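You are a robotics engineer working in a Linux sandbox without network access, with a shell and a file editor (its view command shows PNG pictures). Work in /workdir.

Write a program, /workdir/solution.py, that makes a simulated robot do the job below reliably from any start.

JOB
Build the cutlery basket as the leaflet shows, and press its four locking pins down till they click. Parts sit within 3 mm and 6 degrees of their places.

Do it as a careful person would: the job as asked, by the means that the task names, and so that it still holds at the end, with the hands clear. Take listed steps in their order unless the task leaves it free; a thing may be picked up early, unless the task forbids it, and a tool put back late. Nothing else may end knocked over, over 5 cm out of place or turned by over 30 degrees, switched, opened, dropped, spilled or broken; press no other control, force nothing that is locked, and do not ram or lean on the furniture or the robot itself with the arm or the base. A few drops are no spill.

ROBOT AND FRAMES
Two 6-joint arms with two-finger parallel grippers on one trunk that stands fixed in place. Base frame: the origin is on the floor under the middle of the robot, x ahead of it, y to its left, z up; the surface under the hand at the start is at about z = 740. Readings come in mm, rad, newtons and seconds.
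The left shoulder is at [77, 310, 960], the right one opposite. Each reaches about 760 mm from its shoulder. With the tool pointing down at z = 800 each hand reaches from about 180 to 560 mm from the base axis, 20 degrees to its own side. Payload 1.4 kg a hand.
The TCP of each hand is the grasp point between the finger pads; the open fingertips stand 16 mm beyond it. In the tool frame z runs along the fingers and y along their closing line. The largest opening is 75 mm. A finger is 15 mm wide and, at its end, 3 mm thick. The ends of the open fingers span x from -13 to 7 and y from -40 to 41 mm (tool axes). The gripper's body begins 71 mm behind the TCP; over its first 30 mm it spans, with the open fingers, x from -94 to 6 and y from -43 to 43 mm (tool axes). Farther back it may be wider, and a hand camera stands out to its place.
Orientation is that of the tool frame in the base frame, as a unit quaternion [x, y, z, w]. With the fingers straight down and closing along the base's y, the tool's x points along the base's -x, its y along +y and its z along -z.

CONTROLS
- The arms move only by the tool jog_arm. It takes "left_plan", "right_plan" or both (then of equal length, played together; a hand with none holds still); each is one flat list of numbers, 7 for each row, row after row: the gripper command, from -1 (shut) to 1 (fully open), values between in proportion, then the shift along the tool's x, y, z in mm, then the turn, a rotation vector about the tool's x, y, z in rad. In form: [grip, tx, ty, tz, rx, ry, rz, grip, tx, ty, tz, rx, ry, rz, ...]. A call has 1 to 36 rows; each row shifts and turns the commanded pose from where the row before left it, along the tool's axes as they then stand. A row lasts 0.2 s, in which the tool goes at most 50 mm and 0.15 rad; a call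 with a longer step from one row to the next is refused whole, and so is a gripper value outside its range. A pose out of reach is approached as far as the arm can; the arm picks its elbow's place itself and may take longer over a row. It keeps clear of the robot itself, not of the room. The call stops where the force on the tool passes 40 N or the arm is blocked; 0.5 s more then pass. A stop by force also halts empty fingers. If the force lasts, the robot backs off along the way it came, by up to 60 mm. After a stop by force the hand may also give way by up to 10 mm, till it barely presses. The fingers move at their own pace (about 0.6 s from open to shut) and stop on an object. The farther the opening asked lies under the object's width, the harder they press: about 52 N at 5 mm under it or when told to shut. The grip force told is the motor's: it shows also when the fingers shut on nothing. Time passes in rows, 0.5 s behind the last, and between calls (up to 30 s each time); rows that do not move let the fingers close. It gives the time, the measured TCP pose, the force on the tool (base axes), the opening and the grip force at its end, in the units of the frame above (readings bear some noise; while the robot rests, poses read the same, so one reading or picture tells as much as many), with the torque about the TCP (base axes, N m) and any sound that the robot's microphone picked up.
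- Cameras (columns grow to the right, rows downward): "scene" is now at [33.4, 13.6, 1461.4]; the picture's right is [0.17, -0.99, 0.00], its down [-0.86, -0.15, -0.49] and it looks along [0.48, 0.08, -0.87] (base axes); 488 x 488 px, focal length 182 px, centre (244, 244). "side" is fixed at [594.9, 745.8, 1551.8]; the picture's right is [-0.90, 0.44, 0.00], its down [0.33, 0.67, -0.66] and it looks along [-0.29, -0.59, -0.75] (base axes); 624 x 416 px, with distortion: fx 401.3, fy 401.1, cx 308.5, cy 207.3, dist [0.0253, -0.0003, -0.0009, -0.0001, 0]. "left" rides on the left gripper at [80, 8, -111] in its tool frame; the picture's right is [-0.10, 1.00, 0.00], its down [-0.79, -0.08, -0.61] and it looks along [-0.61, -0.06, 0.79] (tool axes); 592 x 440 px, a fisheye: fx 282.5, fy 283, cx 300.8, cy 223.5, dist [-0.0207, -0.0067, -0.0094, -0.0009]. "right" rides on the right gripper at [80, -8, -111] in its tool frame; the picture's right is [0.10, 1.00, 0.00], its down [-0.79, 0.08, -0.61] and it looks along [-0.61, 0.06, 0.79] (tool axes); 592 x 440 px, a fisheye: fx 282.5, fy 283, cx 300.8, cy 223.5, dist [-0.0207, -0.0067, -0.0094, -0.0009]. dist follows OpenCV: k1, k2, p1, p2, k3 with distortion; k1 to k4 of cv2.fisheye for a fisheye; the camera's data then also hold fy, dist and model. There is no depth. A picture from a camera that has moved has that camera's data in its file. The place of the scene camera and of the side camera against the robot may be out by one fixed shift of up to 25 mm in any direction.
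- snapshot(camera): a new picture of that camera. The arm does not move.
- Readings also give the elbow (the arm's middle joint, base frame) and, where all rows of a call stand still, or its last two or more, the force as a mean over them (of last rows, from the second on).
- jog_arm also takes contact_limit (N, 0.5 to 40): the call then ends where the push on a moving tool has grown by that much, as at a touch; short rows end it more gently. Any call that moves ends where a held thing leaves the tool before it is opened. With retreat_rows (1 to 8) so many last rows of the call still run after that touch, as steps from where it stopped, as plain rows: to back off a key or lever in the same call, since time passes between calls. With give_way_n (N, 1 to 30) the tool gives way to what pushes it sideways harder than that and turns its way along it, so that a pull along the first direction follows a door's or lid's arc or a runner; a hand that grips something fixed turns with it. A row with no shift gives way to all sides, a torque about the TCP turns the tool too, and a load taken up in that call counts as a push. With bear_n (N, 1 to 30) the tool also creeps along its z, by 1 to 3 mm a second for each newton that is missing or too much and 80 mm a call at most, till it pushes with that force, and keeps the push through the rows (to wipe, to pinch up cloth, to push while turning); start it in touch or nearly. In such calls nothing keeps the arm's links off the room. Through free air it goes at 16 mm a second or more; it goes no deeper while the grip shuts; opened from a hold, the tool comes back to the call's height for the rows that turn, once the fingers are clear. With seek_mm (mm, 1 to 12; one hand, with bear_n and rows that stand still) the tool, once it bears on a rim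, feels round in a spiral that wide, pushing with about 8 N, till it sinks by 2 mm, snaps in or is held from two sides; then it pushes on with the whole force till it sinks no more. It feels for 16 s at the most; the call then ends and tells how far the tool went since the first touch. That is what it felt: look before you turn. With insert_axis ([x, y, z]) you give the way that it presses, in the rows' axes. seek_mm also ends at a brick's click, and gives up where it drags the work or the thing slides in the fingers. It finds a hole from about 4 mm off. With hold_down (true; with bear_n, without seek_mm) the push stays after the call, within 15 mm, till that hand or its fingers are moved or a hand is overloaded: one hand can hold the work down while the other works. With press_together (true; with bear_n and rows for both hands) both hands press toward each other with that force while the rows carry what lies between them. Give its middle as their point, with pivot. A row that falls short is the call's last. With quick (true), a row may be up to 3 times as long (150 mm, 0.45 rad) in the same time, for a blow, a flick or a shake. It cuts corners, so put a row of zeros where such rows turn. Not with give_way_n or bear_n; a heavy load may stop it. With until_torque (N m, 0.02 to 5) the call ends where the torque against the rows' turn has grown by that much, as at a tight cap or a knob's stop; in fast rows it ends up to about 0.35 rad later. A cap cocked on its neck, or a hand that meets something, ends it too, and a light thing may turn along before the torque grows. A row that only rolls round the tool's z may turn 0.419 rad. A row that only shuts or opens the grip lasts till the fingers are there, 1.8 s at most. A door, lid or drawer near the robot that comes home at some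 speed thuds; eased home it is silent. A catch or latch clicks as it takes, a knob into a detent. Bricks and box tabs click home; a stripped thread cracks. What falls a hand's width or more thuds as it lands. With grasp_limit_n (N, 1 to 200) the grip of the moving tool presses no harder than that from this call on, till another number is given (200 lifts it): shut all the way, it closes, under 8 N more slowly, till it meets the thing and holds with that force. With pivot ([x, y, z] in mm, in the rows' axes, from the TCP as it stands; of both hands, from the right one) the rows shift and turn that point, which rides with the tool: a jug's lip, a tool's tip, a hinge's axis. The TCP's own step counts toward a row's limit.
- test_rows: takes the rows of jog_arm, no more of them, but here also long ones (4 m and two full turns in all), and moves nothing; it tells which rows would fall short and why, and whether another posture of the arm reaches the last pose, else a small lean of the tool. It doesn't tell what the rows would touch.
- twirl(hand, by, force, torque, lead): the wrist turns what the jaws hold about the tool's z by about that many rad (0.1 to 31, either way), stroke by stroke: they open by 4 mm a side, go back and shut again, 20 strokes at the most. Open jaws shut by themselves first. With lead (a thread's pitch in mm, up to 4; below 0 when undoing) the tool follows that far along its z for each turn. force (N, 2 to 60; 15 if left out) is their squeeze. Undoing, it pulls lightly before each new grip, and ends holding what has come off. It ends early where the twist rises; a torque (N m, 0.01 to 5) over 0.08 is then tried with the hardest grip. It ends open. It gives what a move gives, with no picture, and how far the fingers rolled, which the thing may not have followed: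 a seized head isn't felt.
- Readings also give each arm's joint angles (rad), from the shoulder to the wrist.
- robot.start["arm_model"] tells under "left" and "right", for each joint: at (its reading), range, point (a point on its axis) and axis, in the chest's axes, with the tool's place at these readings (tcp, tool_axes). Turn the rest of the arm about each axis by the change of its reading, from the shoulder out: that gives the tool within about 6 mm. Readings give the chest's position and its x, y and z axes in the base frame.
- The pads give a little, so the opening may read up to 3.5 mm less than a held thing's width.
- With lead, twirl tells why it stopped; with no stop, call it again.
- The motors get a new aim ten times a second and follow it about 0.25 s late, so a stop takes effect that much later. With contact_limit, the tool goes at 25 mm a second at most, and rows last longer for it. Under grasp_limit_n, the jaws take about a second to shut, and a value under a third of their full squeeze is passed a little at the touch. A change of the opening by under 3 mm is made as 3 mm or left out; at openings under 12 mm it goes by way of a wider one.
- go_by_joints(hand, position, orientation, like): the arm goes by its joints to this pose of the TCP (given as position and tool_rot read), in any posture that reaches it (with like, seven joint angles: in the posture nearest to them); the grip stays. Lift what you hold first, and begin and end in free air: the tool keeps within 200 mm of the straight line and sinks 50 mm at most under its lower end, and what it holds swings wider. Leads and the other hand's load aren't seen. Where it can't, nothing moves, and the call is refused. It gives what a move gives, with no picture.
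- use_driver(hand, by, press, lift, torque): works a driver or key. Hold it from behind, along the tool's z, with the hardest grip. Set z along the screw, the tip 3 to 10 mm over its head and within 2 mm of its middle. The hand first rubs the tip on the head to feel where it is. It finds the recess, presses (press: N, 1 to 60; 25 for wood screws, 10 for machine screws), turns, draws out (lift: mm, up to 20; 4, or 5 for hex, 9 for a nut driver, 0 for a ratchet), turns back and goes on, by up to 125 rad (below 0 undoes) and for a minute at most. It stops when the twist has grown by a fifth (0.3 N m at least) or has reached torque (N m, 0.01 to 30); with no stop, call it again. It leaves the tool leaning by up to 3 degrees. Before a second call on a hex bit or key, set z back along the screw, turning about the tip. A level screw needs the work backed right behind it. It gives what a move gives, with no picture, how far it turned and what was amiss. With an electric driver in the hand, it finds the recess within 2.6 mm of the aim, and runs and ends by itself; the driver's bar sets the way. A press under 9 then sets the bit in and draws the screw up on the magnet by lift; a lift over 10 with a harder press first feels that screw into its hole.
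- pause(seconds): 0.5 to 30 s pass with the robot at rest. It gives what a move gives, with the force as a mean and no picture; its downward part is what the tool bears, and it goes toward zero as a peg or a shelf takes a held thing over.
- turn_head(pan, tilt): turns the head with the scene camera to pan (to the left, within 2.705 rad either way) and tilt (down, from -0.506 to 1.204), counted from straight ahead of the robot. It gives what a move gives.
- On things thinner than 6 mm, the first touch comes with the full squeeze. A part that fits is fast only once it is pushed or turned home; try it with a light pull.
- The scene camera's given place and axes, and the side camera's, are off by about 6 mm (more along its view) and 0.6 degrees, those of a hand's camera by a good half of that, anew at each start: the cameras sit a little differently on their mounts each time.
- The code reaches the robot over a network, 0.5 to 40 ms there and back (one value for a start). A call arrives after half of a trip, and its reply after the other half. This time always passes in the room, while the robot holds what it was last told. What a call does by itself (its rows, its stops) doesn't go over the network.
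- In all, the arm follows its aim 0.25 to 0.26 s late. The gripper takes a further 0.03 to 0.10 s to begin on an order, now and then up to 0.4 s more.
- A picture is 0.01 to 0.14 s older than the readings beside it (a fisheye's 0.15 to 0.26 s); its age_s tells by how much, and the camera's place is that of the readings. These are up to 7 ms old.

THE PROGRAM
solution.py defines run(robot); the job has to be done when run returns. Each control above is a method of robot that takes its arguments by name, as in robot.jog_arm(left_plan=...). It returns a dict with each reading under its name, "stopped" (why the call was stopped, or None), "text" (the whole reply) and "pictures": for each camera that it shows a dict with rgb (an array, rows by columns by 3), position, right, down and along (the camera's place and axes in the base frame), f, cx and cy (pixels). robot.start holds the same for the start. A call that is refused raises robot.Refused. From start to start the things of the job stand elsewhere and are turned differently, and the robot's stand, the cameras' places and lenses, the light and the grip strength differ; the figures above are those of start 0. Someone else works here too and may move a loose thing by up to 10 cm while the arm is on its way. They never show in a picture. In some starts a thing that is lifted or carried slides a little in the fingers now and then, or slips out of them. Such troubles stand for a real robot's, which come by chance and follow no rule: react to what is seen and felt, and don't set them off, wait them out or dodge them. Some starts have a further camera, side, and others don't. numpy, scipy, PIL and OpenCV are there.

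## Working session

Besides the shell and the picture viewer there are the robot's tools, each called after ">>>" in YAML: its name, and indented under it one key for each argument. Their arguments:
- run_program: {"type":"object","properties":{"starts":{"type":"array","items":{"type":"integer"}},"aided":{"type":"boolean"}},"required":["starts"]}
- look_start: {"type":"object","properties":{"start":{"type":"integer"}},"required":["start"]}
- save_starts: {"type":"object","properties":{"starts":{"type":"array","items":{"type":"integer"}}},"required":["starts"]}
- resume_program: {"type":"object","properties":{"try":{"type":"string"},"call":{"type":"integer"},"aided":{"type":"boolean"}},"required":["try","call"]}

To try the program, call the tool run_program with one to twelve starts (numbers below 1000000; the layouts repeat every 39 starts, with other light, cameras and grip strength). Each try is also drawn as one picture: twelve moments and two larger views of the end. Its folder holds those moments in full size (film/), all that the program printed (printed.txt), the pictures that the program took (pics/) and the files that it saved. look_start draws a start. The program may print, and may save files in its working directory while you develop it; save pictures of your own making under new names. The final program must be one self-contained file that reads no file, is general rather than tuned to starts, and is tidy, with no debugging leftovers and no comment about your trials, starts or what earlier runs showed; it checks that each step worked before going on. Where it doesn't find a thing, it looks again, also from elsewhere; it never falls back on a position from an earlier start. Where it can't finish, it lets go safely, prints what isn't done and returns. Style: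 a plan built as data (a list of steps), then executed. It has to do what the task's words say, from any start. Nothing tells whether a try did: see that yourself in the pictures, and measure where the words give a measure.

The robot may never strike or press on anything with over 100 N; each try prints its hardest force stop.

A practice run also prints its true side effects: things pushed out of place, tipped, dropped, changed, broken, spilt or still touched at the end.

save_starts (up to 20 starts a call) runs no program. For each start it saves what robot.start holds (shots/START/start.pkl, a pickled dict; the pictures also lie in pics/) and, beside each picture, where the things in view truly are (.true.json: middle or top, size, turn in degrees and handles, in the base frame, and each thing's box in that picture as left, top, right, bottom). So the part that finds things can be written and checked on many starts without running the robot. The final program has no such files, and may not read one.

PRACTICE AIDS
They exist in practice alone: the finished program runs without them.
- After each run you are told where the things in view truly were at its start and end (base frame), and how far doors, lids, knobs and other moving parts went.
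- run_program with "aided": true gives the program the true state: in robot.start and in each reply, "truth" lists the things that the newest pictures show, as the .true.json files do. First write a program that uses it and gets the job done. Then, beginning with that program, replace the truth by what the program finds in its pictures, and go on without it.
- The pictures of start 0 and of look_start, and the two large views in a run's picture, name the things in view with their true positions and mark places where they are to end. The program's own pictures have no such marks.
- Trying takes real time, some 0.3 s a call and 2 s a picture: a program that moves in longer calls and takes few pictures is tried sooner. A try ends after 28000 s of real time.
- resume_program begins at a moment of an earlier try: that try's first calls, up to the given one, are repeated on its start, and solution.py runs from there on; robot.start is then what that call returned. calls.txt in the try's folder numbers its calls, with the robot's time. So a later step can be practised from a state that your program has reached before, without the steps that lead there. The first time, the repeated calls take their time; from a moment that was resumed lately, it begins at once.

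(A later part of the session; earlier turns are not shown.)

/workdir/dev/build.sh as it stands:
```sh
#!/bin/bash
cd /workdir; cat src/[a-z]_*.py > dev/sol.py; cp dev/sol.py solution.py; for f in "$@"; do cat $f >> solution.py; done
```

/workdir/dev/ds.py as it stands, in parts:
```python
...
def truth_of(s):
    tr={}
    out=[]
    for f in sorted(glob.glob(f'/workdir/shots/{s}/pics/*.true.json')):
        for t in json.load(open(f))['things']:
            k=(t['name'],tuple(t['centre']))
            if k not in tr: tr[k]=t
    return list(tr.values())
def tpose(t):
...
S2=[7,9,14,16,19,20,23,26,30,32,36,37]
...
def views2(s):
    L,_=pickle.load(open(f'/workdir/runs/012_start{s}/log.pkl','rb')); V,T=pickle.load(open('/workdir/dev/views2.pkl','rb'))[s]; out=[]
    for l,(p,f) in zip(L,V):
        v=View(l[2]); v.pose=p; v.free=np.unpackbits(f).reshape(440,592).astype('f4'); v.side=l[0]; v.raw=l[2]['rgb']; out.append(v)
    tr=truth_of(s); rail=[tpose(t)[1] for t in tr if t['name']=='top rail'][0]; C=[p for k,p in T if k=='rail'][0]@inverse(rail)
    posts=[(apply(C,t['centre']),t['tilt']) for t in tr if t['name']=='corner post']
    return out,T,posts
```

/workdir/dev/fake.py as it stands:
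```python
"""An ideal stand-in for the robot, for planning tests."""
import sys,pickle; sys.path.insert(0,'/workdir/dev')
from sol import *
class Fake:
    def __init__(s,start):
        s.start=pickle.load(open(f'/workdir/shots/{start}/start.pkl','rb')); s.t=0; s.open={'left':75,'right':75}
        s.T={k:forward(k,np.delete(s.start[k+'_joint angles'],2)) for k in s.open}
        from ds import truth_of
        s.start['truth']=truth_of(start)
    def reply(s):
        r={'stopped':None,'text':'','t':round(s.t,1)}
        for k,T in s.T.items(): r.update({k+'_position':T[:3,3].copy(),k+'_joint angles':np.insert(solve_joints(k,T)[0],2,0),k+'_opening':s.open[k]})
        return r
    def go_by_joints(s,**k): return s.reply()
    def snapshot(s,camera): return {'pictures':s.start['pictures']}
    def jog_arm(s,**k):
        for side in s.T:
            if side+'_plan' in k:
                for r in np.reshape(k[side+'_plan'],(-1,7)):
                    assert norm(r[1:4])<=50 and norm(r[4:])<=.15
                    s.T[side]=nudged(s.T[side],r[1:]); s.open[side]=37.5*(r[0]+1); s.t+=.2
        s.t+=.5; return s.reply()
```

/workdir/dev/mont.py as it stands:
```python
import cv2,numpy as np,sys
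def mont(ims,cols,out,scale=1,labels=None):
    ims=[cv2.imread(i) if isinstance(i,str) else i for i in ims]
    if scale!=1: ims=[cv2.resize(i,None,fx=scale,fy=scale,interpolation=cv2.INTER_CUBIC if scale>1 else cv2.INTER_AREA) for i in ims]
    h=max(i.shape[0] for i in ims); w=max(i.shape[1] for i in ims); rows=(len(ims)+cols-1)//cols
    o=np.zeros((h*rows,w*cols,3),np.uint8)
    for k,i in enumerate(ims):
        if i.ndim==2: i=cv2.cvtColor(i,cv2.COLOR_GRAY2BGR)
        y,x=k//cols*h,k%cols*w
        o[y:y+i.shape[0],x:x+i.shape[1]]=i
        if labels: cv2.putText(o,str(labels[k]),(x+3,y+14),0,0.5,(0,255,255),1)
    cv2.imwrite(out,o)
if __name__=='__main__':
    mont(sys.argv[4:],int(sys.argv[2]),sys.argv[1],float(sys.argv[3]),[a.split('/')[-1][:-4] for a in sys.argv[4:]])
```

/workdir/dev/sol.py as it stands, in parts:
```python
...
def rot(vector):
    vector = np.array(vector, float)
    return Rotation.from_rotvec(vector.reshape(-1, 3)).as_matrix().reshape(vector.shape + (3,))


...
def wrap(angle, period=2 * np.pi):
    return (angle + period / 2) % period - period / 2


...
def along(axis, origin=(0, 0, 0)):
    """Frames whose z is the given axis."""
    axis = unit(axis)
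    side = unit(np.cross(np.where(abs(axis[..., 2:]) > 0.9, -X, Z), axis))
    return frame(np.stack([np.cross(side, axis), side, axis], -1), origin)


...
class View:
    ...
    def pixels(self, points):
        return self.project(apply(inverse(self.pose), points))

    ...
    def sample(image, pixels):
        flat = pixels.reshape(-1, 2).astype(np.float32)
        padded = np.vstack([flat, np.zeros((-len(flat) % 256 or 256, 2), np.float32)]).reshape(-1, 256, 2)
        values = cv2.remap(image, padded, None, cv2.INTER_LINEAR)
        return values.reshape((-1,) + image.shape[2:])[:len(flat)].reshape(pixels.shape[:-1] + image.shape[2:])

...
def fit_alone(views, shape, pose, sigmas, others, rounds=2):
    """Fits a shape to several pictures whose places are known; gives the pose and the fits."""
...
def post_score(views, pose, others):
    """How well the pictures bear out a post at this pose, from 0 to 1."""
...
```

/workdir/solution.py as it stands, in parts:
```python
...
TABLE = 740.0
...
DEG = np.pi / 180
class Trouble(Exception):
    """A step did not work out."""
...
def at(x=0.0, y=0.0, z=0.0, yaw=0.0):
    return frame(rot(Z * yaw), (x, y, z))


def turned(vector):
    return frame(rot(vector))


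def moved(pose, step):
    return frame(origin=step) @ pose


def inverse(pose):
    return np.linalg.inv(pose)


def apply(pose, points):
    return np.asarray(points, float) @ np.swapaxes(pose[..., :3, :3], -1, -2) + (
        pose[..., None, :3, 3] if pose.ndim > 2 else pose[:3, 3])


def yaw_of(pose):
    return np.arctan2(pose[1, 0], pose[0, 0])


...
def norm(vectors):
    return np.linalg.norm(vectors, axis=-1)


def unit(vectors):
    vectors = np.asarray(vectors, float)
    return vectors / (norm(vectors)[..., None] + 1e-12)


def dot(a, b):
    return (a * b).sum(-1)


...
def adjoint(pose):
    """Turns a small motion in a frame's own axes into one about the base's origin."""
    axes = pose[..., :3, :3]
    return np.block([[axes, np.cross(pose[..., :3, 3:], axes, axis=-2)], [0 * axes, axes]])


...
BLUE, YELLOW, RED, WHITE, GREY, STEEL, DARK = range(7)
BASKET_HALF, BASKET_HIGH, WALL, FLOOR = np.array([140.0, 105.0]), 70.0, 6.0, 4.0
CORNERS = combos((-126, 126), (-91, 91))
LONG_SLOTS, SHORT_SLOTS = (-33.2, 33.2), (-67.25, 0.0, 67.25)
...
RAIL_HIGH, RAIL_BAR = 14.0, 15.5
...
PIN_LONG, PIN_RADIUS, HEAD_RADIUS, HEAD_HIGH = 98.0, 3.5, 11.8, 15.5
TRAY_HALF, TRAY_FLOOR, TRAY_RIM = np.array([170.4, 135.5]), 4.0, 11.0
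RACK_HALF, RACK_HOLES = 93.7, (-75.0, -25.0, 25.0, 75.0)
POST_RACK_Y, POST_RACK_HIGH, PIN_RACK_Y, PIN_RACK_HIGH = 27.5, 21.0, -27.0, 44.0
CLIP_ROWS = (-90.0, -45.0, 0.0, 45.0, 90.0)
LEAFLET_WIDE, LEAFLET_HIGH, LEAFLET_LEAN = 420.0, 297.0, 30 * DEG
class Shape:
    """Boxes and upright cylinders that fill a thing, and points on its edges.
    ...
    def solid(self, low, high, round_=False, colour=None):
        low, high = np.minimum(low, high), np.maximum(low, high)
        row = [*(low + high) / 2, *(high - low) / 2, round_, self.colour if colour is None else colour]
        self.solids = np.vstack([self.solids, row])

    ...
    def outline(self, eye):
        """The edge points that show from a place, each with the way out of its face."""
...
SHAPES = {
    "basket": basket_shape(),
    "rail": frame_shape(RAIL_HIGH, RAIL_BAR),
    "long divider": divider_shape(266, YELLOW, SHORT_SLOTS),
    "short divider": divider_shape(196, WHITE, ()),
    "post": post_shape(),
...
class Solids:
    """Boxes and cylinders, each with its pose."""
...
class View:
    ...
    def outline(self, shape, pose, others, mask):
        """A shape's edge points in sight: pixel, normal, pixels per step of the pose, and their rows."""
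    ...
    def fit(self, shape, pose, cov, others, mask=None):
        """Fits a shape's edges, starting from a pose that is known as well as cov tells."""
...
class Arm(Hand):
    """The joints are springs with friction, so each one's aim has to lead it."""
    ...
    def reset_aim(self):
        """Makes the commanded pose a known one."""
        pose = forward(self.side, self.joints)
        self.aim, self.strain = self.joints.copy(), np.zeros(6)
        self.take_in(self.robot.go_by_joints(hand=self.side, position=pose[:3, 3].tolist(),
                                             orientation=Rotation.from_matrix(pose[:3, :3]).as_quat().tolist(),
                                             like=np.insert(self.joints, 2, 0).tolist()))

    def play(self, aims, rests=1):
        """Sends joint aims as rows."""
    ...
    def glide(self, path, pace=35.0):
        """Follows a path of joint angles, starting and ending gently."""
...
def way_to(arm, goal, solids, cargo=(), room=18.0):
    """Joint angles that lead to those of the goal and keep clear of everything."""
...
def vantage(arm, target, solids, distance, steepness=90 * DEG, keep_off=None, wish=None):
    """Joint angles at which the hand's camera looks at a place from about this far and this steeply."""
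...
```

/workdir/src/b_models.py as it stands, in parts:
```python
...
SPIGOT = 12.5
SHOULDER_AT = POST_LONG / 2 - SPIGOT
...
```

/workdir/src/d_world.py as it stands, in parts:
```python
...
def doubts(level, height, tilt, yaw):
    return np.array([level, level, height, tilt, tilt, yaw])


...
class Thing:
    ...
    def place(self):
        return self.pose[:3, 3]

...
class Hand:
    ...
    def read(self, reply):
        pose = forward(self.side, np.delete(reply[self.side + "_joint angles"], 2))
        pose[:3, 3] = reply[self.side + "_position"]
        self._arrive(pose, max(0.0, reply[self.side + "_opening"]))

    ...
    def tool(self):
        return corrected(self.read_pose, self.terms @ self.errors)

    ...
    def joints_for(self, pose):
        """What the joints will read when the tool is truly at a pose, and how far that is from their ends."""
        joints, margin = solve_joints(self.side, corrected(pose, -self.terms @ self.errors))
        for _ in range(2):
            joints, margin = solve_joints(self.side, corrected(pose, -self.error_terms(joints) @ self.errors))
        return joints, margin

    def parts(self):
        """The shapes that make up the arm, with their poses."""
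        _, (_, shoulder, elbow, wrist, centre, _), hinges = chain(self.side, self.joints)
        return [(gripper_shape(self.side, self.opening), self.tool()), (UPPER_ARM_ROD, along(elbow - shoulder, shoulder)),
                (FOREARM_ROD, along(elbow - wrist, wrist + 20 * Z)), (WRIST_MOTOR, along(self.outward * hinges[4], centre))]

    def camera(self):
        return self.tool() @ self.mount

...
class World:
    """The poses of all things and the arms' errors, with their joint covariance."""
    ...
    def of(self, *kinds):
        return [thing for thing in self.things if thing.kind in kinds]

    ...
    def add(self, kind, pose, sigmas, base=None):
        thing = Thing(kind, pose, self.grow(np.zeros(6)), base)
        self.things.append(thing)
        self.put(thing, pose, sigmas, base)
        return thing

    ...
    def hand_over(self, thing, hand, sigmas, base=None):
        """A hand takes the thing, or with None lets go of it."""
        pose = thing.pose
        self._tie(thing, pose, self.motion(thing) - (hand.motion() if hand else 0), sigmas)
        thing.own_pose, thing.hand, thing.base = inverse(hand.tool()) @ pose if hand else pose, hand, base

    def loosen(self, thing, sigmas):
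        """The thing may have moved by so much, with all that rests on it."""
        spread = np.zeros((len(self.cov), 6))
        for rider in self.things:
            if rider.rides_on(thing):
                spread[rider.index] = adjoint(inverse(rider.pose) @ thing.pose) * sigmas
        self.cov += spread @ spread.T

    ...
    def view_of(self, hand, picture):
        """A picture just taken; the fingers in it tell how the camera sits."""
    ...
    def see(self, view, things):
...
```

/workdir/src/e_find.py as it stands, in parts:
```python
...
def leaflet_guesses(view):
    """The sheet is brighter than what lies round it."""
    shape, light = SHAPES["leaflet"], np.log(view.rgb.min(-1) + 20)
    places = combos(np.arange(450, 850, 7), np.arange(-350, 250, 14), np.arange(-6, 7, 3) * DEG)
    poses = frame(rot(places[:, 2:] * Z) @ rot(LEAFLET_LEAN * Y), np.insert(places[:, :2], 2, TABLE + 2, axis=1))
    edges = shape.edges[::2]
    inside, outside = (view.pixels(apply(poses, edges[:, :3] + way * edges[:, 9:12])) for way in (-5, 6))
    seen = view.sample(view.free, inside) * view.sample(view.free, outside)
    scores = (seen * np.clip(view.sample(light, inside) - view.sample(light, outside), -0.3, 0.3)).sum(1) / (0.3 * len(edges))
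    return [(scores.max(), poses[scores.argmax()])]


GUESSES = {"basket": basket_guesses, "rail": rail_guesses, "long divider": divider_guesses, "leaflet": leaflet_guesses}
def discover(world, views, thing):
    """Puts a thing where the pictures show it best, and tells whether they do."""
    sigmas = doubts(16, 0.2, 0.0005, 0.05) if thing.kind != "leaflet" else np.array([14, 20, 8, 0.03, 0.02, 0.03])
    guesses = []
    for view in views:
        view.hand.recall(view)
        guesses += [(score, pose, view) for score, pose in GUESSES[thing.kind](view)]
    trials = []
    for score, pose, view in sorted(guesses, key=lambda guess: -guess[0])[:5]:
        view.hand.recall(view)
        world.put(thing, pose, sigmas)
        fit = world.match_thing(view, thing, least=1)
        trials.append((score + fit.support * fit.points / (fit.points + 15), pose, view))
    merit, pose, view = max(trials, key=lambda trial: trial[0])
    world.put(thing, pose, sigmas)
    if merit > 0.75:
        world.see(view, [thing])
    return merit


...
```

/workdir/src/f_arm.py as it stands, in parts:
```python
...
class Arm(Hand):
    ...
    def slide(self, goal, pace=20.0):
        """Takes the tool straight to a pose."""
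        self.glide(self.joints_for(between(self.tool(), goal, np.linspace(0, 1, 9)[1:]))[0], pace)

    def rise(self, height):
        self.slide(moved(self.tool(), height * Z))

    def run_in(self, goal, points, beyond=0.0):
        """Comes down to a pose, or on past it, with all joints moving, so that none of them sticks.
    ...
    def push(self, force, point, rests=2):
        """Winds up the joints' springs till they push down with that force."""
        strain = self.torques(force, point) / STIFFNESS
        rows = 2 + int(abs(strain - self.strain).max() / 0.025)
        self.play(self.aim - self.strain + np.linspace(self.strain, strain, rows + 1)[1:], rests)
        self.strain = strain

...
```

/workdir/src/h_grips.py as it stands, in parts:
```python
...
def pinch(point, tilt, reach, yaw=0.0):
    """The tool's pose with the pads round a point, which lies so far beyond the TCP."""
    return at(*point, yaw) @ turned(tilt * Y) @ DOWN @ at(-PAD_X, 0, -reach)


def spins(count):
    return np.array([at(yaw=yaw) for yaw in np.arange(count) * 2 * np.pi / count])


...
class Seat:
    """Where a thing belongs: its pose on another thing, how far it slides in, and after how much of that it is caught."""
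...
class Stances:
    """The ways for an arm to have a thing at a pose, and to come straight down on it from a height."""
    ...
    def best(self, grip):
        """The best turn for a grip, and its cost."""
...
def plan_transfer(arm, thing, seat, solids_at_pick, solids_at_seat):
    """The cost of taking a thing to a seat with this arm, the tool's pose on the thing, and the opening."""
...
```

```bash
cd /workdir; sed -i 's/TABLE + 2, axis=1))/TABLE + 7.5, axis=1))/; s/if merit > 0.75:/if merit > FOUND:/; s/^GUESSES = \(.*\)$/GUESSES = \1\nFOUND = 0.95/' src/e_find.py
cat > src/i_work.py <<'E'
# ---------------------------------------------------------------- looking, taking and fitting

PARKED = np.array([-0.75, 0, 1.55, 1.3, 1.57, 0])
DODGES = [(0, 0), (0, 0), (1.3, 0), (-0.7, 1.1), (-0.7, -1.1), (1.1, 1.9), (-2.2, 0), (1.1, -1.9)]


class Worker:
    """The skills of the two arms."""

    def __init__(self, robot):
        self.robot, self.world = robot, World()
        self.right, self.left = self.arms = [Arm(robot, side, self.world) for side in ("right", "left")]

    def other(self, arm):
        return self.left if arm is self.right else self.right

    def held(self, arm):
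        return [thing for thing in self.world.things if thing.hand is arm]

    def obstacles(self, arm, *without):
        return self.world.solids([arm, *self.held(arm), *without])

    def travel(self, arm, joints):
        if abs(joints - arm.joints).max() > 0.06:
            cargo = [(thing.shape, thing.own_pose) for thing in self.held(arm)]
            arm.glide(way_to(arm, joints, self.obstacles(arm), cargo))

    def park(self, arm):
        self.travel(arm, PARKED)

    def look(self, arm):
        """Takes a picture and fits all that it shows, the best known things first."""
        arm.play([arm.aim], rests=1)
        view = self.world.view_of(arm, self.robot.snapshot(camera=arm.side)["pictures"][arm.side])
        self.world.see(view, sorted(self.world.things, key=lambda thing: thing.hand is not None))
        return view

    def look_at(self, arm, target, distance, **wishes):
        joints = vantage(arm, np.array(target, float), self.obstacles(arm), distance, **wishes)
        if joints is None:
            return None
        self.travel(arm, joints)
        return self.look(arm)

    def watch(self, arm, target):
        """Has the other hand's camera look at the work from the side, if it can."""
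        own = unit((target - arm.camera()[:3, 3]) * [1, 1, 0])
        lower = Solids([(shape, moved(pose, -drop * Z)) for shape, pose in arm.parts() for drop in (0, 50)])
        try:
            seen = self.look_at(self.other(arm), target, 230, steepness=40 * DEG, keep_off=lower,
                                wish=lambda sights: 2 * dot(sights, own) ** 2)
        except Trouble:
            seen = None
        return [self.other(arm)] if seen else []

    def plan(self, thing, seat):
        """The arm that best takes a thing to a seat, with its grip and opening, and the cost."""
        solids = self.world.solids(self.arms), self.world.solids([*self.arms, thing])
        return min(((*plan_transfer(arm, thing, seat, *solids), arm) for arm in self.arms), key=lambda plan: plan[0])

    def take(self, arm, thing, grip, gap):
        way, tips = HANDLING[thing.kind], np.array([[PAD_X, 0, 12]])

        def goal(height):
            return moved(thing.pose @ grip, height * Z)

        self.park(self.other(arm))
        arm.gap = gap
        self.travel(arm, arm.joints_for(goal(HOVER + 15))[0])
        self.look(arm)
        if not thing.fit.used:
            raise Trouble(f"the {thing.kind} isn't where it was")
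        for _ in range(3):
            arm.run_in(goal(22), tips)
            self.look(arm)
            if norm(arm.miss(goal(22), tips)).max() < 1.5:
                break
        arm.run_in(goal(22), tips, 22)
        self.look(arm)
        arm.grip(0)
        if not way.width - 4 < arm.opening < way.width + 3:
            raise Trouble(f"the fingers have missed the {thing.kind}")
        self.world.hand_over(thing, arm, np.zeros(6))
        self.centre(thing, inverse(grip))
        arm.rise(way.lift)

    def centre(self, thing, planned):
        """The pads have set the thing straight between them."""
        pose = thing.own_pose
        flat = len(HANDLING[thing.kind].turns) == 2
        axis = pose[:3, :3] @ (planned[1, :3] if flat else Z)
        turn = np.cross(axis, Y if flat else unit(axis * [1, 0, 1]))
        middle = apply(inverse(planned), (PAD_X, 0, 6))
        pivot = at(*apply(pose, middle))
        pose = moved(pivot @ turned(turn) @ inverse(pivot) @ pose, -pivot[1, 3] * Y)
        spread = adjoint(inverse(pose) @ pivot) * [1.0, 0.3, 0.7, 0.012, 0.025, 0.012]
        self.world.regrip(thing, pose, spread)

    def fit_in(self, arm, thing, seat, gap):
        way = HANDLING[thing.kind]
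        flipped = thing.pose[2, 2] < 0 if thing.kind != "post" else thing.own_pose[2, 2] > 0
        flip = turned(np.pi * X) if flipped else np.eye(4)
        turns, grip = way.turns[way.turns[:, 2, 2] > 0], flip @ inverse(thing.own_pose)
        turn, _ = Stances(arm, seat.pose, turns, grip[None], [gap], seat.depth + HOVER, self.world.solids([*self.arms, thing])).best(0)
        if turn is None:
            raise Trouble(f"the {arm.side} arm can't reach the seat of the {thing.kind}")

        def goal(height):
            return moved(seat.pose @ turns[turn] @ flip @ inverse(thing.own_pose), height * Z)

        def points():
            return apply(thing.own_pose @ flip, way.points)

        def miss(height):
            return arm.miss(goal(height), points())

        self.travel(arm, arm.joints_for(goal(seat.depth + HOVER))[0])
        self.look(arm)
        eyes = [arm] + self.watch(arm, apply(goal(seat.depth), points()).mean(0) + 10 * Z)
        for dodge in DODGES:
            shift = at(*dodge)
            for trial in range(4):
                arm.run_in(shift @ goal(seat.depth + 6), points())
                for eye in eyes * (trial < 2):
                    self.look(eye)
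                if norm(arm.miss(shift @ goal(seat.depth + 6), points())[:, :2]).max() < 0.9 and trial:
                    break
            arm.run_in(shift @ goal(seat.depth + 1), points(), 1 + seat.catch)
            arm.push(3, points().mean(0))
            self.world.loosen(thing, doubts(0.3, 0.3, 0.004, 0.004))
            self.world.loosen(seat.base, doubts(0.3, 0.05, 0.0003, 0.002))
            for eye in eyes:
                self.look(eye)
            if -miss(seat.depth - seat.catch)[:, 2].min() < 2.5:
                break
            arm.push(0, points().mean(0), rests=0)
            arm.rise(20)
        else:
            raise Trouble(f"the {thing.kind} won't go in")
        arm.slide(goal(-1), 10)
        arm.push(way.force, points().mean(0))
        self.look(arm)
        arm.push(0, points().mean(0))
        self.world.hand_over(thing, None, doubts(0.7, 1.5, 0.015, 0.005), seat.base)
        arm.grip(gap)
        arm.rise(HOVER)
        for eye in eyes:
            self.look(eye)

    def transfer(self, thing, seat):
        cost, grip, gap, arm = self.plan(thing, seat)
        if grip is None:
            raise Trouble(f"no hand can take the {thing.kind} to its seat")
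        self.take(arm, thing, grip, gap)
        self.fit_in(arm, thing, seat, gap)

    def press(self, thing, spot, force):
        """Presses on a thing's top with the shut fingertips."""
        tip = np.array([PAD_X, 0, 15.5])
        grips = np.array([pinch(spot, tilt * DEG, tip[2]) @ at(z=-abs(tilt) / 6) for tilt in (0, -12, 12, -24, 24, -36)])
        options = []
        for arm in self.arms:
            stances = Stances(arm, at(*apply(thing.pose, spot)) @ at(*-spot), spins(12), grips, [0] * 6, HOVER, self.world.solids([*self.arms, thing]))
            for grip in range(len(grips)):
                turn, cost = stances.best(grip)
                options.append((cost + 0.4 * grip, arm, stances.poses[grip, turn or 0]))
        cost, arm, pose = min(options, key=lambda option: option[0])
        if cost == np.inf:
            raise Trouble(f"no hand can press on the {thing.kind}")
        grip = inverse(thing.pose) @ pose
        self.park(self.other(arm))
        self.travel(arm, arm.joints_for(moved(thing.pose @ grip, HOVER * Z))[0])
        self.look(arm)
        arm.grip(0)
        for _ in range(2):
            arm.run_in(moved(thing.pose @ grip, 8 * Z), tip[None])
        arm.run_in(moved(thing.pose @ grip, 2 * Z), tip[None], 3)
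        arm.heard = ""
        for share in (0.25, 0.5, 0.75, 1):
            arm.push(share * force, tip)
            if "click" in arm.heard:
                break
        arm.push(0, tip)
        arm.rise(HOVER)
        arm.grip(40)
        self.world.loosen(thing, doubts(0.2, 6, 0.003, 0.003))
        self.look(arm)


E
cat > src/j_job.py <<'E'
# ---------------------------------------------------------------- the job

LOOKS = {"right": [(330, -350), (500, -350), (500, -50), (350, -50)], "left": [(330, 300), (500, 300), (450, 100)]}
PIN_PROUD = 12.0


class Job(Worker):

    def survey(self):
        world = self.world
        unseen = Shape(DARK)
        unseen.solid((0, -900, 700), (1200, 900, 850))
        world.fixtures += [(unseen, np.eye(4))] + [(SHAPES["leaflet"], at(530, y, TABLE) @ turned(LEAFLET_LEAN * Y)) for y in (-200, 200)]
        views = []
        for arm in self.arms:
            arm.reset_aim()
        for arm in self.arms:
            self.park(self.other(arm))
            views += [self.look_at(arm, (*target, TABLE + 20), 330) for target in LOOKS[arm.side]]
        views = [view for view in views if view]
        del world.fixtures[1:]
        for kind in GUESSES:
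            thing = world.add(kind, np.eye(4), np.ones(6))
            if discover(world, views, thing) < FOUND:
                raise Trouble(f"the {kind} isn't found")
            if kind == "long divider":
                tray = world.add("divider tray", thing.pose @ at(0, -CLIP_ROWS[1], -TRAY_FLOOR), doubts(1.5, 0.1, 0.0003, 0.01), thing)
                for y in np.delete(CLIP_ROWS, 1):
                    world.add("long divider" if y < 0 else "short divider", tray.pose @ at(0, y, TRAY_FLOOR), doubts(1.5, 0.3, 0.02, 0.01), tray)
                thing.base, tray.base = tray, None
            if kind == "rail":
                self.rail_tray = tray = world.add("rail tray", thing.pose @ at(0, 0, -TRAY_FLOOR), doubts(2, 0.1, 0.0003, 0.02), thing)
                for x in RACK_HOLES:
                    world.add("pin", tray.pose @ at(x, PIN_RACK_Y, 8), doubts(0.7, 0.5, 0.03, 0.001), tray)
                thing.base, tray.base = tray, None
            for view in views:
                world.see(view, world.things[world.things.index(thing):])
        self.basket, self.rail = world.of("basket", "rail")
        for x in RACK_HOLES:
            world.add("post", self.rack_seat(x).pose, doubts(0.7, 0.3, 0.01, 0.001), self.rail_tray)

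    def rack_seat(self, x):
        return Seat(self.rail_tray, at(x, POST_RACK_Y, POST_RACK_HIGH + SHOULDER_AT), SPIGOT, 7)

    def seats(self, kind):
        """The seats for a kind of part, those farthest from the robot first."""
        basket, top = self.basket, BASKET_HIGH + 2 * SHOULDER_AT
        return sorted({
            "long divider": [Seat(basket, at(0, y, FLOOR), BASKET_HIGH - FLOOR, 9) for y in LONG_SLOTS],
            "short divider": [Seat(basket, at(x, 0, FLOOR, np.pi / 2), BASKET_HIGH - FLOOR, 9) for x in SHORT_SLOTS],
            "post": [Seat(basket, at(*corner, BASKET_HIGH + SHOULDER_AT), SPIGOT, 7) for corner in CORNERS],
            "rail": [Seat(basket, at(z=top), SPIGOT, 7)],
            "pin": [Seat(basket, at(*corner, top + RAIL_HIGH + HEAD_HIGH - PIN_LONG + PIN_PROUD),
                         PIN_LONG - HEAD_HIGH - PIN_PROUD - 1.5, 8) for corner in CORNERS],
        }[kind], key=lambda seat: -seat.pose[0, 3])

    def install(self, kind, number):
        seat = self.seats(kind)[number]
        spare = [thing for thing in self.world.of(kind) if thing.base is not self.basket]
        self.transfer(spare[0], seat)


E
cat > dev/log.py <<'E'


# ---- dev logging
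import pickle,time,traceback,sys
np.set_printoptions(precision=1,suppress=True,linewidth=220)
_F=open('log.txt','w',buffering=1); _S={'t':0,'n':0,'call':0}
def log(*a): print(f"[{_S['t']:.0f}|{_S['call']}]",*a,file=_F)
def _draw(view,w,gamma=.7):
    im=(255*(np.clip(view.rgb[...,::-1],0,255)/255)**gamma).astype('u1').copy()
    for t in w.things:
        if t.fit is None or not t.fit.points: continue
        px=view.outline(t.shape,t.pose,w.solids([t,view.hand]),view.free)[0]
        col=(0,255,0) if t.fit.used else (255,0,255)
        for p in px: im[int(p[1]+.5),int(p[0]+.5)]=col
    return im
def _wrap(cls,name,after=None,before=None):
    f=getattr(cls,name)
    def g(s,*a,**k):
        if before: before(s,*a,**k)
        r=f(s,*a,**k)
        if after: after(s,r,*a,**k)
        return r
    setattr(cls,name,g)
class Spy:
    def __init__(s,r): s.r=r; s.start=r.start; s.Refused=getattr(r,'Refused',Exception)
    def __getattr__(s,n):
        def f(**k):
            _S['call']+=1
            r=getattr(s.r,n)(**k); _S['t']=r.get('t',_S['t']); _S['truth']=r.get('truth',_S.get('truth'))
            if n!='snapshot':
                odd=[l for l in r['text'].split('\n') if l.strip() and not l.startswith(('t:','left_','right_','chest','head pan'))]
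                odd=[l for l in odd if l not in _S.setdefault('seen',set()) or 'ound' in l or 'short' in l]
                for l in odd: _S['seen'].add(l); log('  TEXT',l[:200])
            return r
        return f
def _tag(t): return t.kind.split()[0][:2]+('T' if 'tray' in t.kind else '')
def _look(s,v,arm):
    _S['n']+=1; cv2.imwrite(f"v{_S['n']:03d}.jpg",_draw(v,s.world),[1,88])
    log(f"  v{_S['n']} {arm.side[0]}",' '.join(f"{_tag(t)}{'*' if t.hand else ''}:{t.fit.points}/{t.fit.support:.2f}{'' if t.fit.used else '!'}"+(f"({norm(t.fit.step[:3]):.1f})" if t.fit.used and norm(t.fit.step[:3])>1 else '') for t in s.world.things if t.fit and t.fit.points>20 and (t.hand or t.kind=='basket' or not t.fit.used or norm(t.fit.step[:3])>1.5)))
    if hasattr(s,'focus'): s.focus()
_wrap(Worker,'look',_look)
def _run(A,r,goal,points,beyond=0):
    m=A.miss(moved(goal,-beyond*Z),points); log('  run',beyond,m[0],m[-1] if len(m)>1 else '','lag',((A.lags[(A.runs<0).astype(int),np.arange(6)])*1000).round().astype(int))
_wrap(Arm,'run_in',_run)
_wrap(Arm,'push',lambda A,r,f,p,**k: log('  push',f,apply(A.tool(),p),'F',np.array(A.reply[A.side+'_contact_force'])))
_wrap(Arm,'grip',lambda A,r,g: log('  grip',g,round(A.opening,1),A.reply[A.side+'_grasp_force']))
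def _take(s,arm,t,grip,gap):
    T=t.pose@grip; log('TAKE',t.kind,arm.side,'at',t.place,'tool z',T[:3,2].round(2).tolist(),'grip',grip[:3,3],gap,'q',arm.joints_for(T)[0])
    s.focus=lambda:None
_wrap(Worker,'take',None,_take)
def _fit(s,arm,t,seat,gap):
    log('FIT',t.kind,'seat',seat.pose[:3,3])
    def focus():
        d=inverse(seat.pose)@t.pose; P=HANDLING[t.kind].points*(1 if d[2,2]>0 else -1); p=apply(d,P)
        if len(P)>1: p=p-P*np.sign(d[0,0])
        else: p=p-HANDLING[t.kind].points
        if abs(p[:,:2]).max()<30: log('     rel',p[0],p[-1] if len(p)>1 else np.degrees(d[:2,2]),'inhand',t.own_pose[:3,3] if t.hand else '')
    s.focus=focus
_wrap(Worker,'fit_in',None,_fit)
_wrap(Worker,'press',None,lambda s,t,spot,f: log('PRESS',t.kind,apply(t.pose,spot),f))
E
cat > dev/ex6.py <<'E'

def run(robot):
    J=Job(Spy(robot)); t0=time.time()
    try:
        J.survey()
        for k,n in (('long divider',2),('short divider',3),('post',4),('rail',1),('pin',4)):
            for i in range(n): J.install(k,i)
        for p in J.world.of('pin'): J.press(p,PIN_LONG*Z,30)
    except Exception as e:
        log(traceback.format_exc()); print(repr(e))
    print(_S['t'],_S['n'],time.time()-t0)
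E
python3 - <<'E'
p='/workdir/src/d_world.py'; s=open(p).read()
s=s.replace('''    def loosen(self''','''    def regrip(self, thing, pose, spread):
        """The held thing now has this pose in the tool, give or take spread times a unit error."""
        self.cov[thing.index], self.cov[:, thing.index] = 0, 0
        self.cov[np.ix_(thing.index, thing.index)] = spread @ spread.T
        thing.own_pose = pose

    def loosen(self''')
open(p,'w').write(s)
E
dev/build.sh dev/log.py dev/ex6.py; python3 -c "import ast;ast.parse(open('/workdir/solution.py').read())"; cd dev; python3 - <<'E'
from ds import *
from fake import Fake
J=Job(Fake(38)); w=J.world
for t in truth_of(38):
    k,P=tpose(t)
    if k: th=w.add(k,P,np.ones(6))
J.basket=w.of('basket')[0]; J.rail_tray=w.of('rail tray')[0]
print([(t.kind,t.place,round(np.degrees(yaw_of(t.pose)))) for t in w.things if 'tray' in t.kind])
for k,n in (('long divider',2),('short divider',3),('post',4),('rail',1),('pin',4)):
    for i in range(n):
        t0=time.time(); seat=J.seats(k)[i]; th=w.of(k)[i]; c,g,gap,arm=J.plan(th,seat)
        print(k,seat.pose[:3,3],round(c,1),arm.side,None if g is None else (g[:3,3],(th.pose@g)[:3,2]),gap,round(time.time()-t0,2)); th.own_pose=seat.pose
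E
```

```text
Traceback (most recent call last):
  File "<stdin>", line 7, in <module>
IndexError: list index out of range
```

```bash
cd /workdir/dev; python3 - <<'E'
from ds import *
for t in truth_of(38): print(t)
E
```

```text
{'name': 'cutlery basket', 'centre': [386.0, -84.0, 775.0], 'size': [280.0, 210.0, 70.0], 'yaw': -76.0, 'tilt': 0, 'foot_top_z': [740.0, 810.0], 'box': [13, 101, 157, 288]}
{'name': 'long divider', 'centre': [406.0, 225.0, 782.0], 'size': [266.0, 4.0, 76.0], 'yaw': 5.0, 'tilt': 0, 'foot_top_z': [744.0, 820.0], 'box': [154, 93, 251, 268]}
{'name': 'long divider', 'centre': [410.0, 180.0, 782.0], 'size': [266.0, 4.0, 76.0], 'yaw': 5.0, 'tilt': 0, 'foot_top_z': [744.0, 820.0], 'box': [124, 102, 214, 254]}
{'name': 'short divider', 'centre': [395.0, 359.0, 782.0], 'size': [196.0, 4.0, 76.0], 'yaw': 5.0, 'tilt': 0, 'foot_top_z': [744.0, 820.0], 'box': [294, 98, 327, 261]}
{'name': 'short divider', 'centre': [398.0, 314.0, 782.0], 'size': [196.0, 4.0, 76.0], 'yaw': 5.0, 'tilt': 0, 'foot_top_z': [744.0, 820.0], 'box': [247, 105, 296, 266]}
{'name': 'short divider', 'centre': [402.0, 269.0, 782.0], 'size': [196.0, 4.0, 76.0], 'yaw': 5.0, 'tilt': 0, 'foot_top_z': [744.0, 820.0], 'box': [205, 112, 267, 270]}
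{'name': 'top rail', 'centre': [373.0, -431.0, 751.0], 'size': [280.0, 210.0, 14.0], 'yaw': 0.0, 'tilt': 0, 'foot_top_z': [744.0, 758.0], 'box': [1, 141, 51, 263]}
{'name': 'corner post', 'centre': [298.0, -404.0, 784.0], 'size': [23.0, 23.0, 71.0], 'yaw': -90.0, 'tilt': 0, 'foot_top_z': [749.0, 820.0], 'box': [0, 189, 3, 199]}
{'name': 'corner post', 'centre': [348.0, -404.0, 784.0], 'size': [23.0, 23.0, 71.0], 'yaw': -90.0, 'tilt': 0, 'foot_top_z': [749.0, 820.0], 'box': [0, 205, 9, 223]}
{'name': 'corner post', 'centre': [398.0, -404.0, 784.0], 'size': [23.0, 23.0, 71.0], 'yaw': -90.0, 'tilt': 0, 'foot_top_z': [749.0, 820.0], 'box': [3, 221, 16, 242]}
{'name': 'corner post', 'centre': [448.0, -405.0, 784.0], 'size': [23.0, 23.0, 71.0], 'yaw': -90.0, 'tilt': 0, 'foot_top_z': [749.0, 820.0], 'box': [10, 235, 25, 258]}
{'name': 'locking pin', 'centre': [299.0, -456.0, 797.0], 'size': [24.0, 24.0, 98.0], 'yaw': -90.0, 'tilt': 3, 'foot_top_z': [747.0, 847.0]}
{'name': 'locking pin', 'centre': [348.0, -458.0, 797.0], 'size': [24.0, 24.0, 98.0], 'yaw': -90.0, 'tilt': 0, 'foot_top_z': [748.0, 846.0]}
{'name': 'locking pin', 'centre': [398.0, -457.0, 797.0], 'size': [24.0, 24.0, 98.0], 'yaw': -90.0, 'tilt': 2, 'foot_top_z': [748.0, 846.0], 'box': [0, 230, 5, 241]}
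{'name': 'locking pin', 'centre': [448.0, -459.0, 797.0], 'size': [24.0, 24.0, 98.0], 'yaw': -90.0, 'tilt': 0, 'foot_top_z': [748.0, 846.0], 'box': [0, 242, 14, 266]}
{'name': 'divider tray', 'centre': [402.0, 269.0, 752.0], 'size': [270.0, 340.0, 24.0], 'yaw': -85.0, 'tilt': 0, 'foot_top_z': [740.0, 764.0], 'box': [117, 39, 355, 273]}
```

```bash
cd /workdir/dev; python3 - <<'E'
from ds import *
for s in S2[:8]:
    V,T,posts=views2(s); tr=[t for t in truth_of(s) if t['name']=='corner post']
    others=Solids([(SHAPES[k],p) for k,p in T])
    for (c,tilt),t in zip(posts,tr):
        if tilt<5: continue
        near=sorted((v for v in V if v.sample(v.free,v.pixels(c))>.5),key=lambda v:norm(v.pose[:3,3]-c))[:4]
        sc=[]
        for az in range(0,360,10):
            ax=rot(Z*az*DEG)@rot(Y*tilt*DEG)@Z
            pose,_=fit_alone(near,SHAPES['post'],along(ax,c),np.array([1.5,1.5,2,.05,.05,1e-3]),others,1)
            sc.append((post_score(near,pose,others),np.degrees(np.arctan2(pose[1,2],pose[0,2]))))
        b=max(sc); print(s,c,tilt,'yaw',t['yaw'],'az',round(b[1]),round(b[0],2),'diff',round(wrap(b[1]-t['yaw'],360)))
E
```

```text
7 [ 516.85 -214.23  764.91] 116 yaw 5.0 az -95 0.77 diff -100
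7 [ 579.37 -127.61  750.89] 90 yaw 176.0 az -92 0.63 diff 92
9 [ 407.99 -369.09  771.96] 121 yaw 141.0 az 0 0.7 diff -141
9 [ 455.2  -265.18  764.95] 116 yaw 171.0 az -88 0.7 diff 101
9 [ 417.23 -248.11  768.94] 90 yaw 173.0 az -97 0.63 diff 90
9 [ 735.27 -228.74  765.97] 52 yaw 34.0 az 1 0.43 diff -33
14 [ 362.88 -242.3   750.84] 90 yaw 115.0 az -155 0.61 diff 90
14 [ 568.14 -274.7   762.83] 60 yaw -78.0 az 7 0.49 diff 85
16 [ 417.36 -307.89  750.89] 90 yaw -3.0 az 87 0.53 diff 90
20 [ 533.25 -388.71  750.89] 90 yaw 89.0 az 176 0.59 diff 87
23 [ 666.24 -374.4   768.98] 90 yaw -86.0 az -176 0.73 diff -90
26 [ 574.13 -124.75  767.84] 48 yaw -120.0 az 90 0.57 diff -150
```

```bash
cd /workdir/dev; cat >> fake.py <<'E'
def true_job(s):
    from ds import truth_of,tpose
    J=Job(Fake(s)); w=J.world
    for t in truth_of(s):
        k,P=tpose(t)
        if k and k not in ('rail tray','pin','divider tray'): w.add(k,P,np.ones(6))
    J.basket,J.rail=w.of('basket')[0],w.of('rail')[0]
    J.rail_tray=w.add('rail tray',J.rail.pose@at(0,0,-4),np.ones(6))
    w.add('divider tray',sorted(w.of('short divider'),key=lambda t:t.place[1])[0].pose@at(0,0,-4),np.ones(6))
    for x in RACK_HOLES: w.add('pin',J.rail_tray.pose@at(x,PIN_RACK_Y,8),np.ones(6))
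    w.add('leaflet',at(J.rail.place[0]+215,J.basket.place[1]-60,747)@turned(Y*LEAFLET_LEAN),np.ones(6))
    return J
E
python3 - <<'E'
from ds import *
from fake import *
J=true_job(38); w=J.world
for k,n in (('long divider',2),('short divider',3),('post',4),('rail',1),('pin',4)):
    for i in range(n):
        t0=time.time(); seat=J.seats(k)[i]; th=w.of(k)[i]; c,g,gap,arm=J.plan(th,seat)
        print(k,seat.pose[:3,3],round(c,1),arm.side,None if g is None else (g[:3,3],(th.pose@g)[:3,2]),gap,round(time.time()-t0,2)); th.own_pose=seat.pose
E
```

```text
long divider [418.21 -75.97 744.  ] 1.9 left (array([-28.45,   0.  ,  69.02]), array([ 0.26,  0.02, -0.97])) 24 0.09
long divider [353.79 -92.03 744.  ] 1.7 left (array([-4.45,  0.  , 69.02]), array([ 0.26,  0.02, -0.97])) 24 0.11
short divider [ 402.27 -149.25  744.  ] inf right None None 0.02
short divider [386. -84. 744.] 3.0 left (array([-5.6,  0. , 67.7]), array([ 0.5 ,  0.04, -0.87])) 24 0.09
short divider [369.73 -18.75 744.  ] 1.8 left (array([-4.45,  0.  , 69.02]), array([ 0.26,  0.02, -0.97])) 24 0.09
post [ 504.78 -184.24  833.  ] 2.4 right (array([-0.88,  3.3 , 11.16]), array([ 0.07, -0.25, -0.97])) 42 1.84
post [443.81  60.27 833.  ] 2.9 right (array([-1.8 ,  3.12, 10.23]), array([ 0.25, -0.43, -0.87])) 42 1.72
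post [ 328.19 -228.27  833.  ] 2.3 right (array([-0.88,  3.3 , 11.16]), array([ 0.07, -0.25, -0.97])) 42 1.87
post [267.22  16.24 833.  ] 2.4 right (array([-2.12, -2.12, 12.  ]), array([ 0.,  0., -1.])) 42 1.78
rail [386. -84. 856.] 2.7 right (array([-3.  , 97.25, 18.  ]), array([ 0.,  0., -1.])) 32 0.22
pin [ 504.78 -184.24  799.5 ] 2.0 right (array([-2.44,  4.22, 94.61]), array([ 0.17, -0.3 , -0.94])) 40 0.12
pin [443.81  60.27 799.5 ] 2.4 right (array([-3.96,  3.96, 93.7 ]), array([ 0.35, -0.35, -0.87])) 40 0.11
pin [ 328.19 -228.27  799.5 ] 1.7 right (array([-3.46,  2.  , 95.39]), array([ 0.15, -0.09, -0.98])) 40 0.18
pin [267.22  16.24 799.5 ] 1.7 right (array([-4.71,  1.26, 94.61]), array([ 0.33, -0.09, -0.94])) 40 0.13
```

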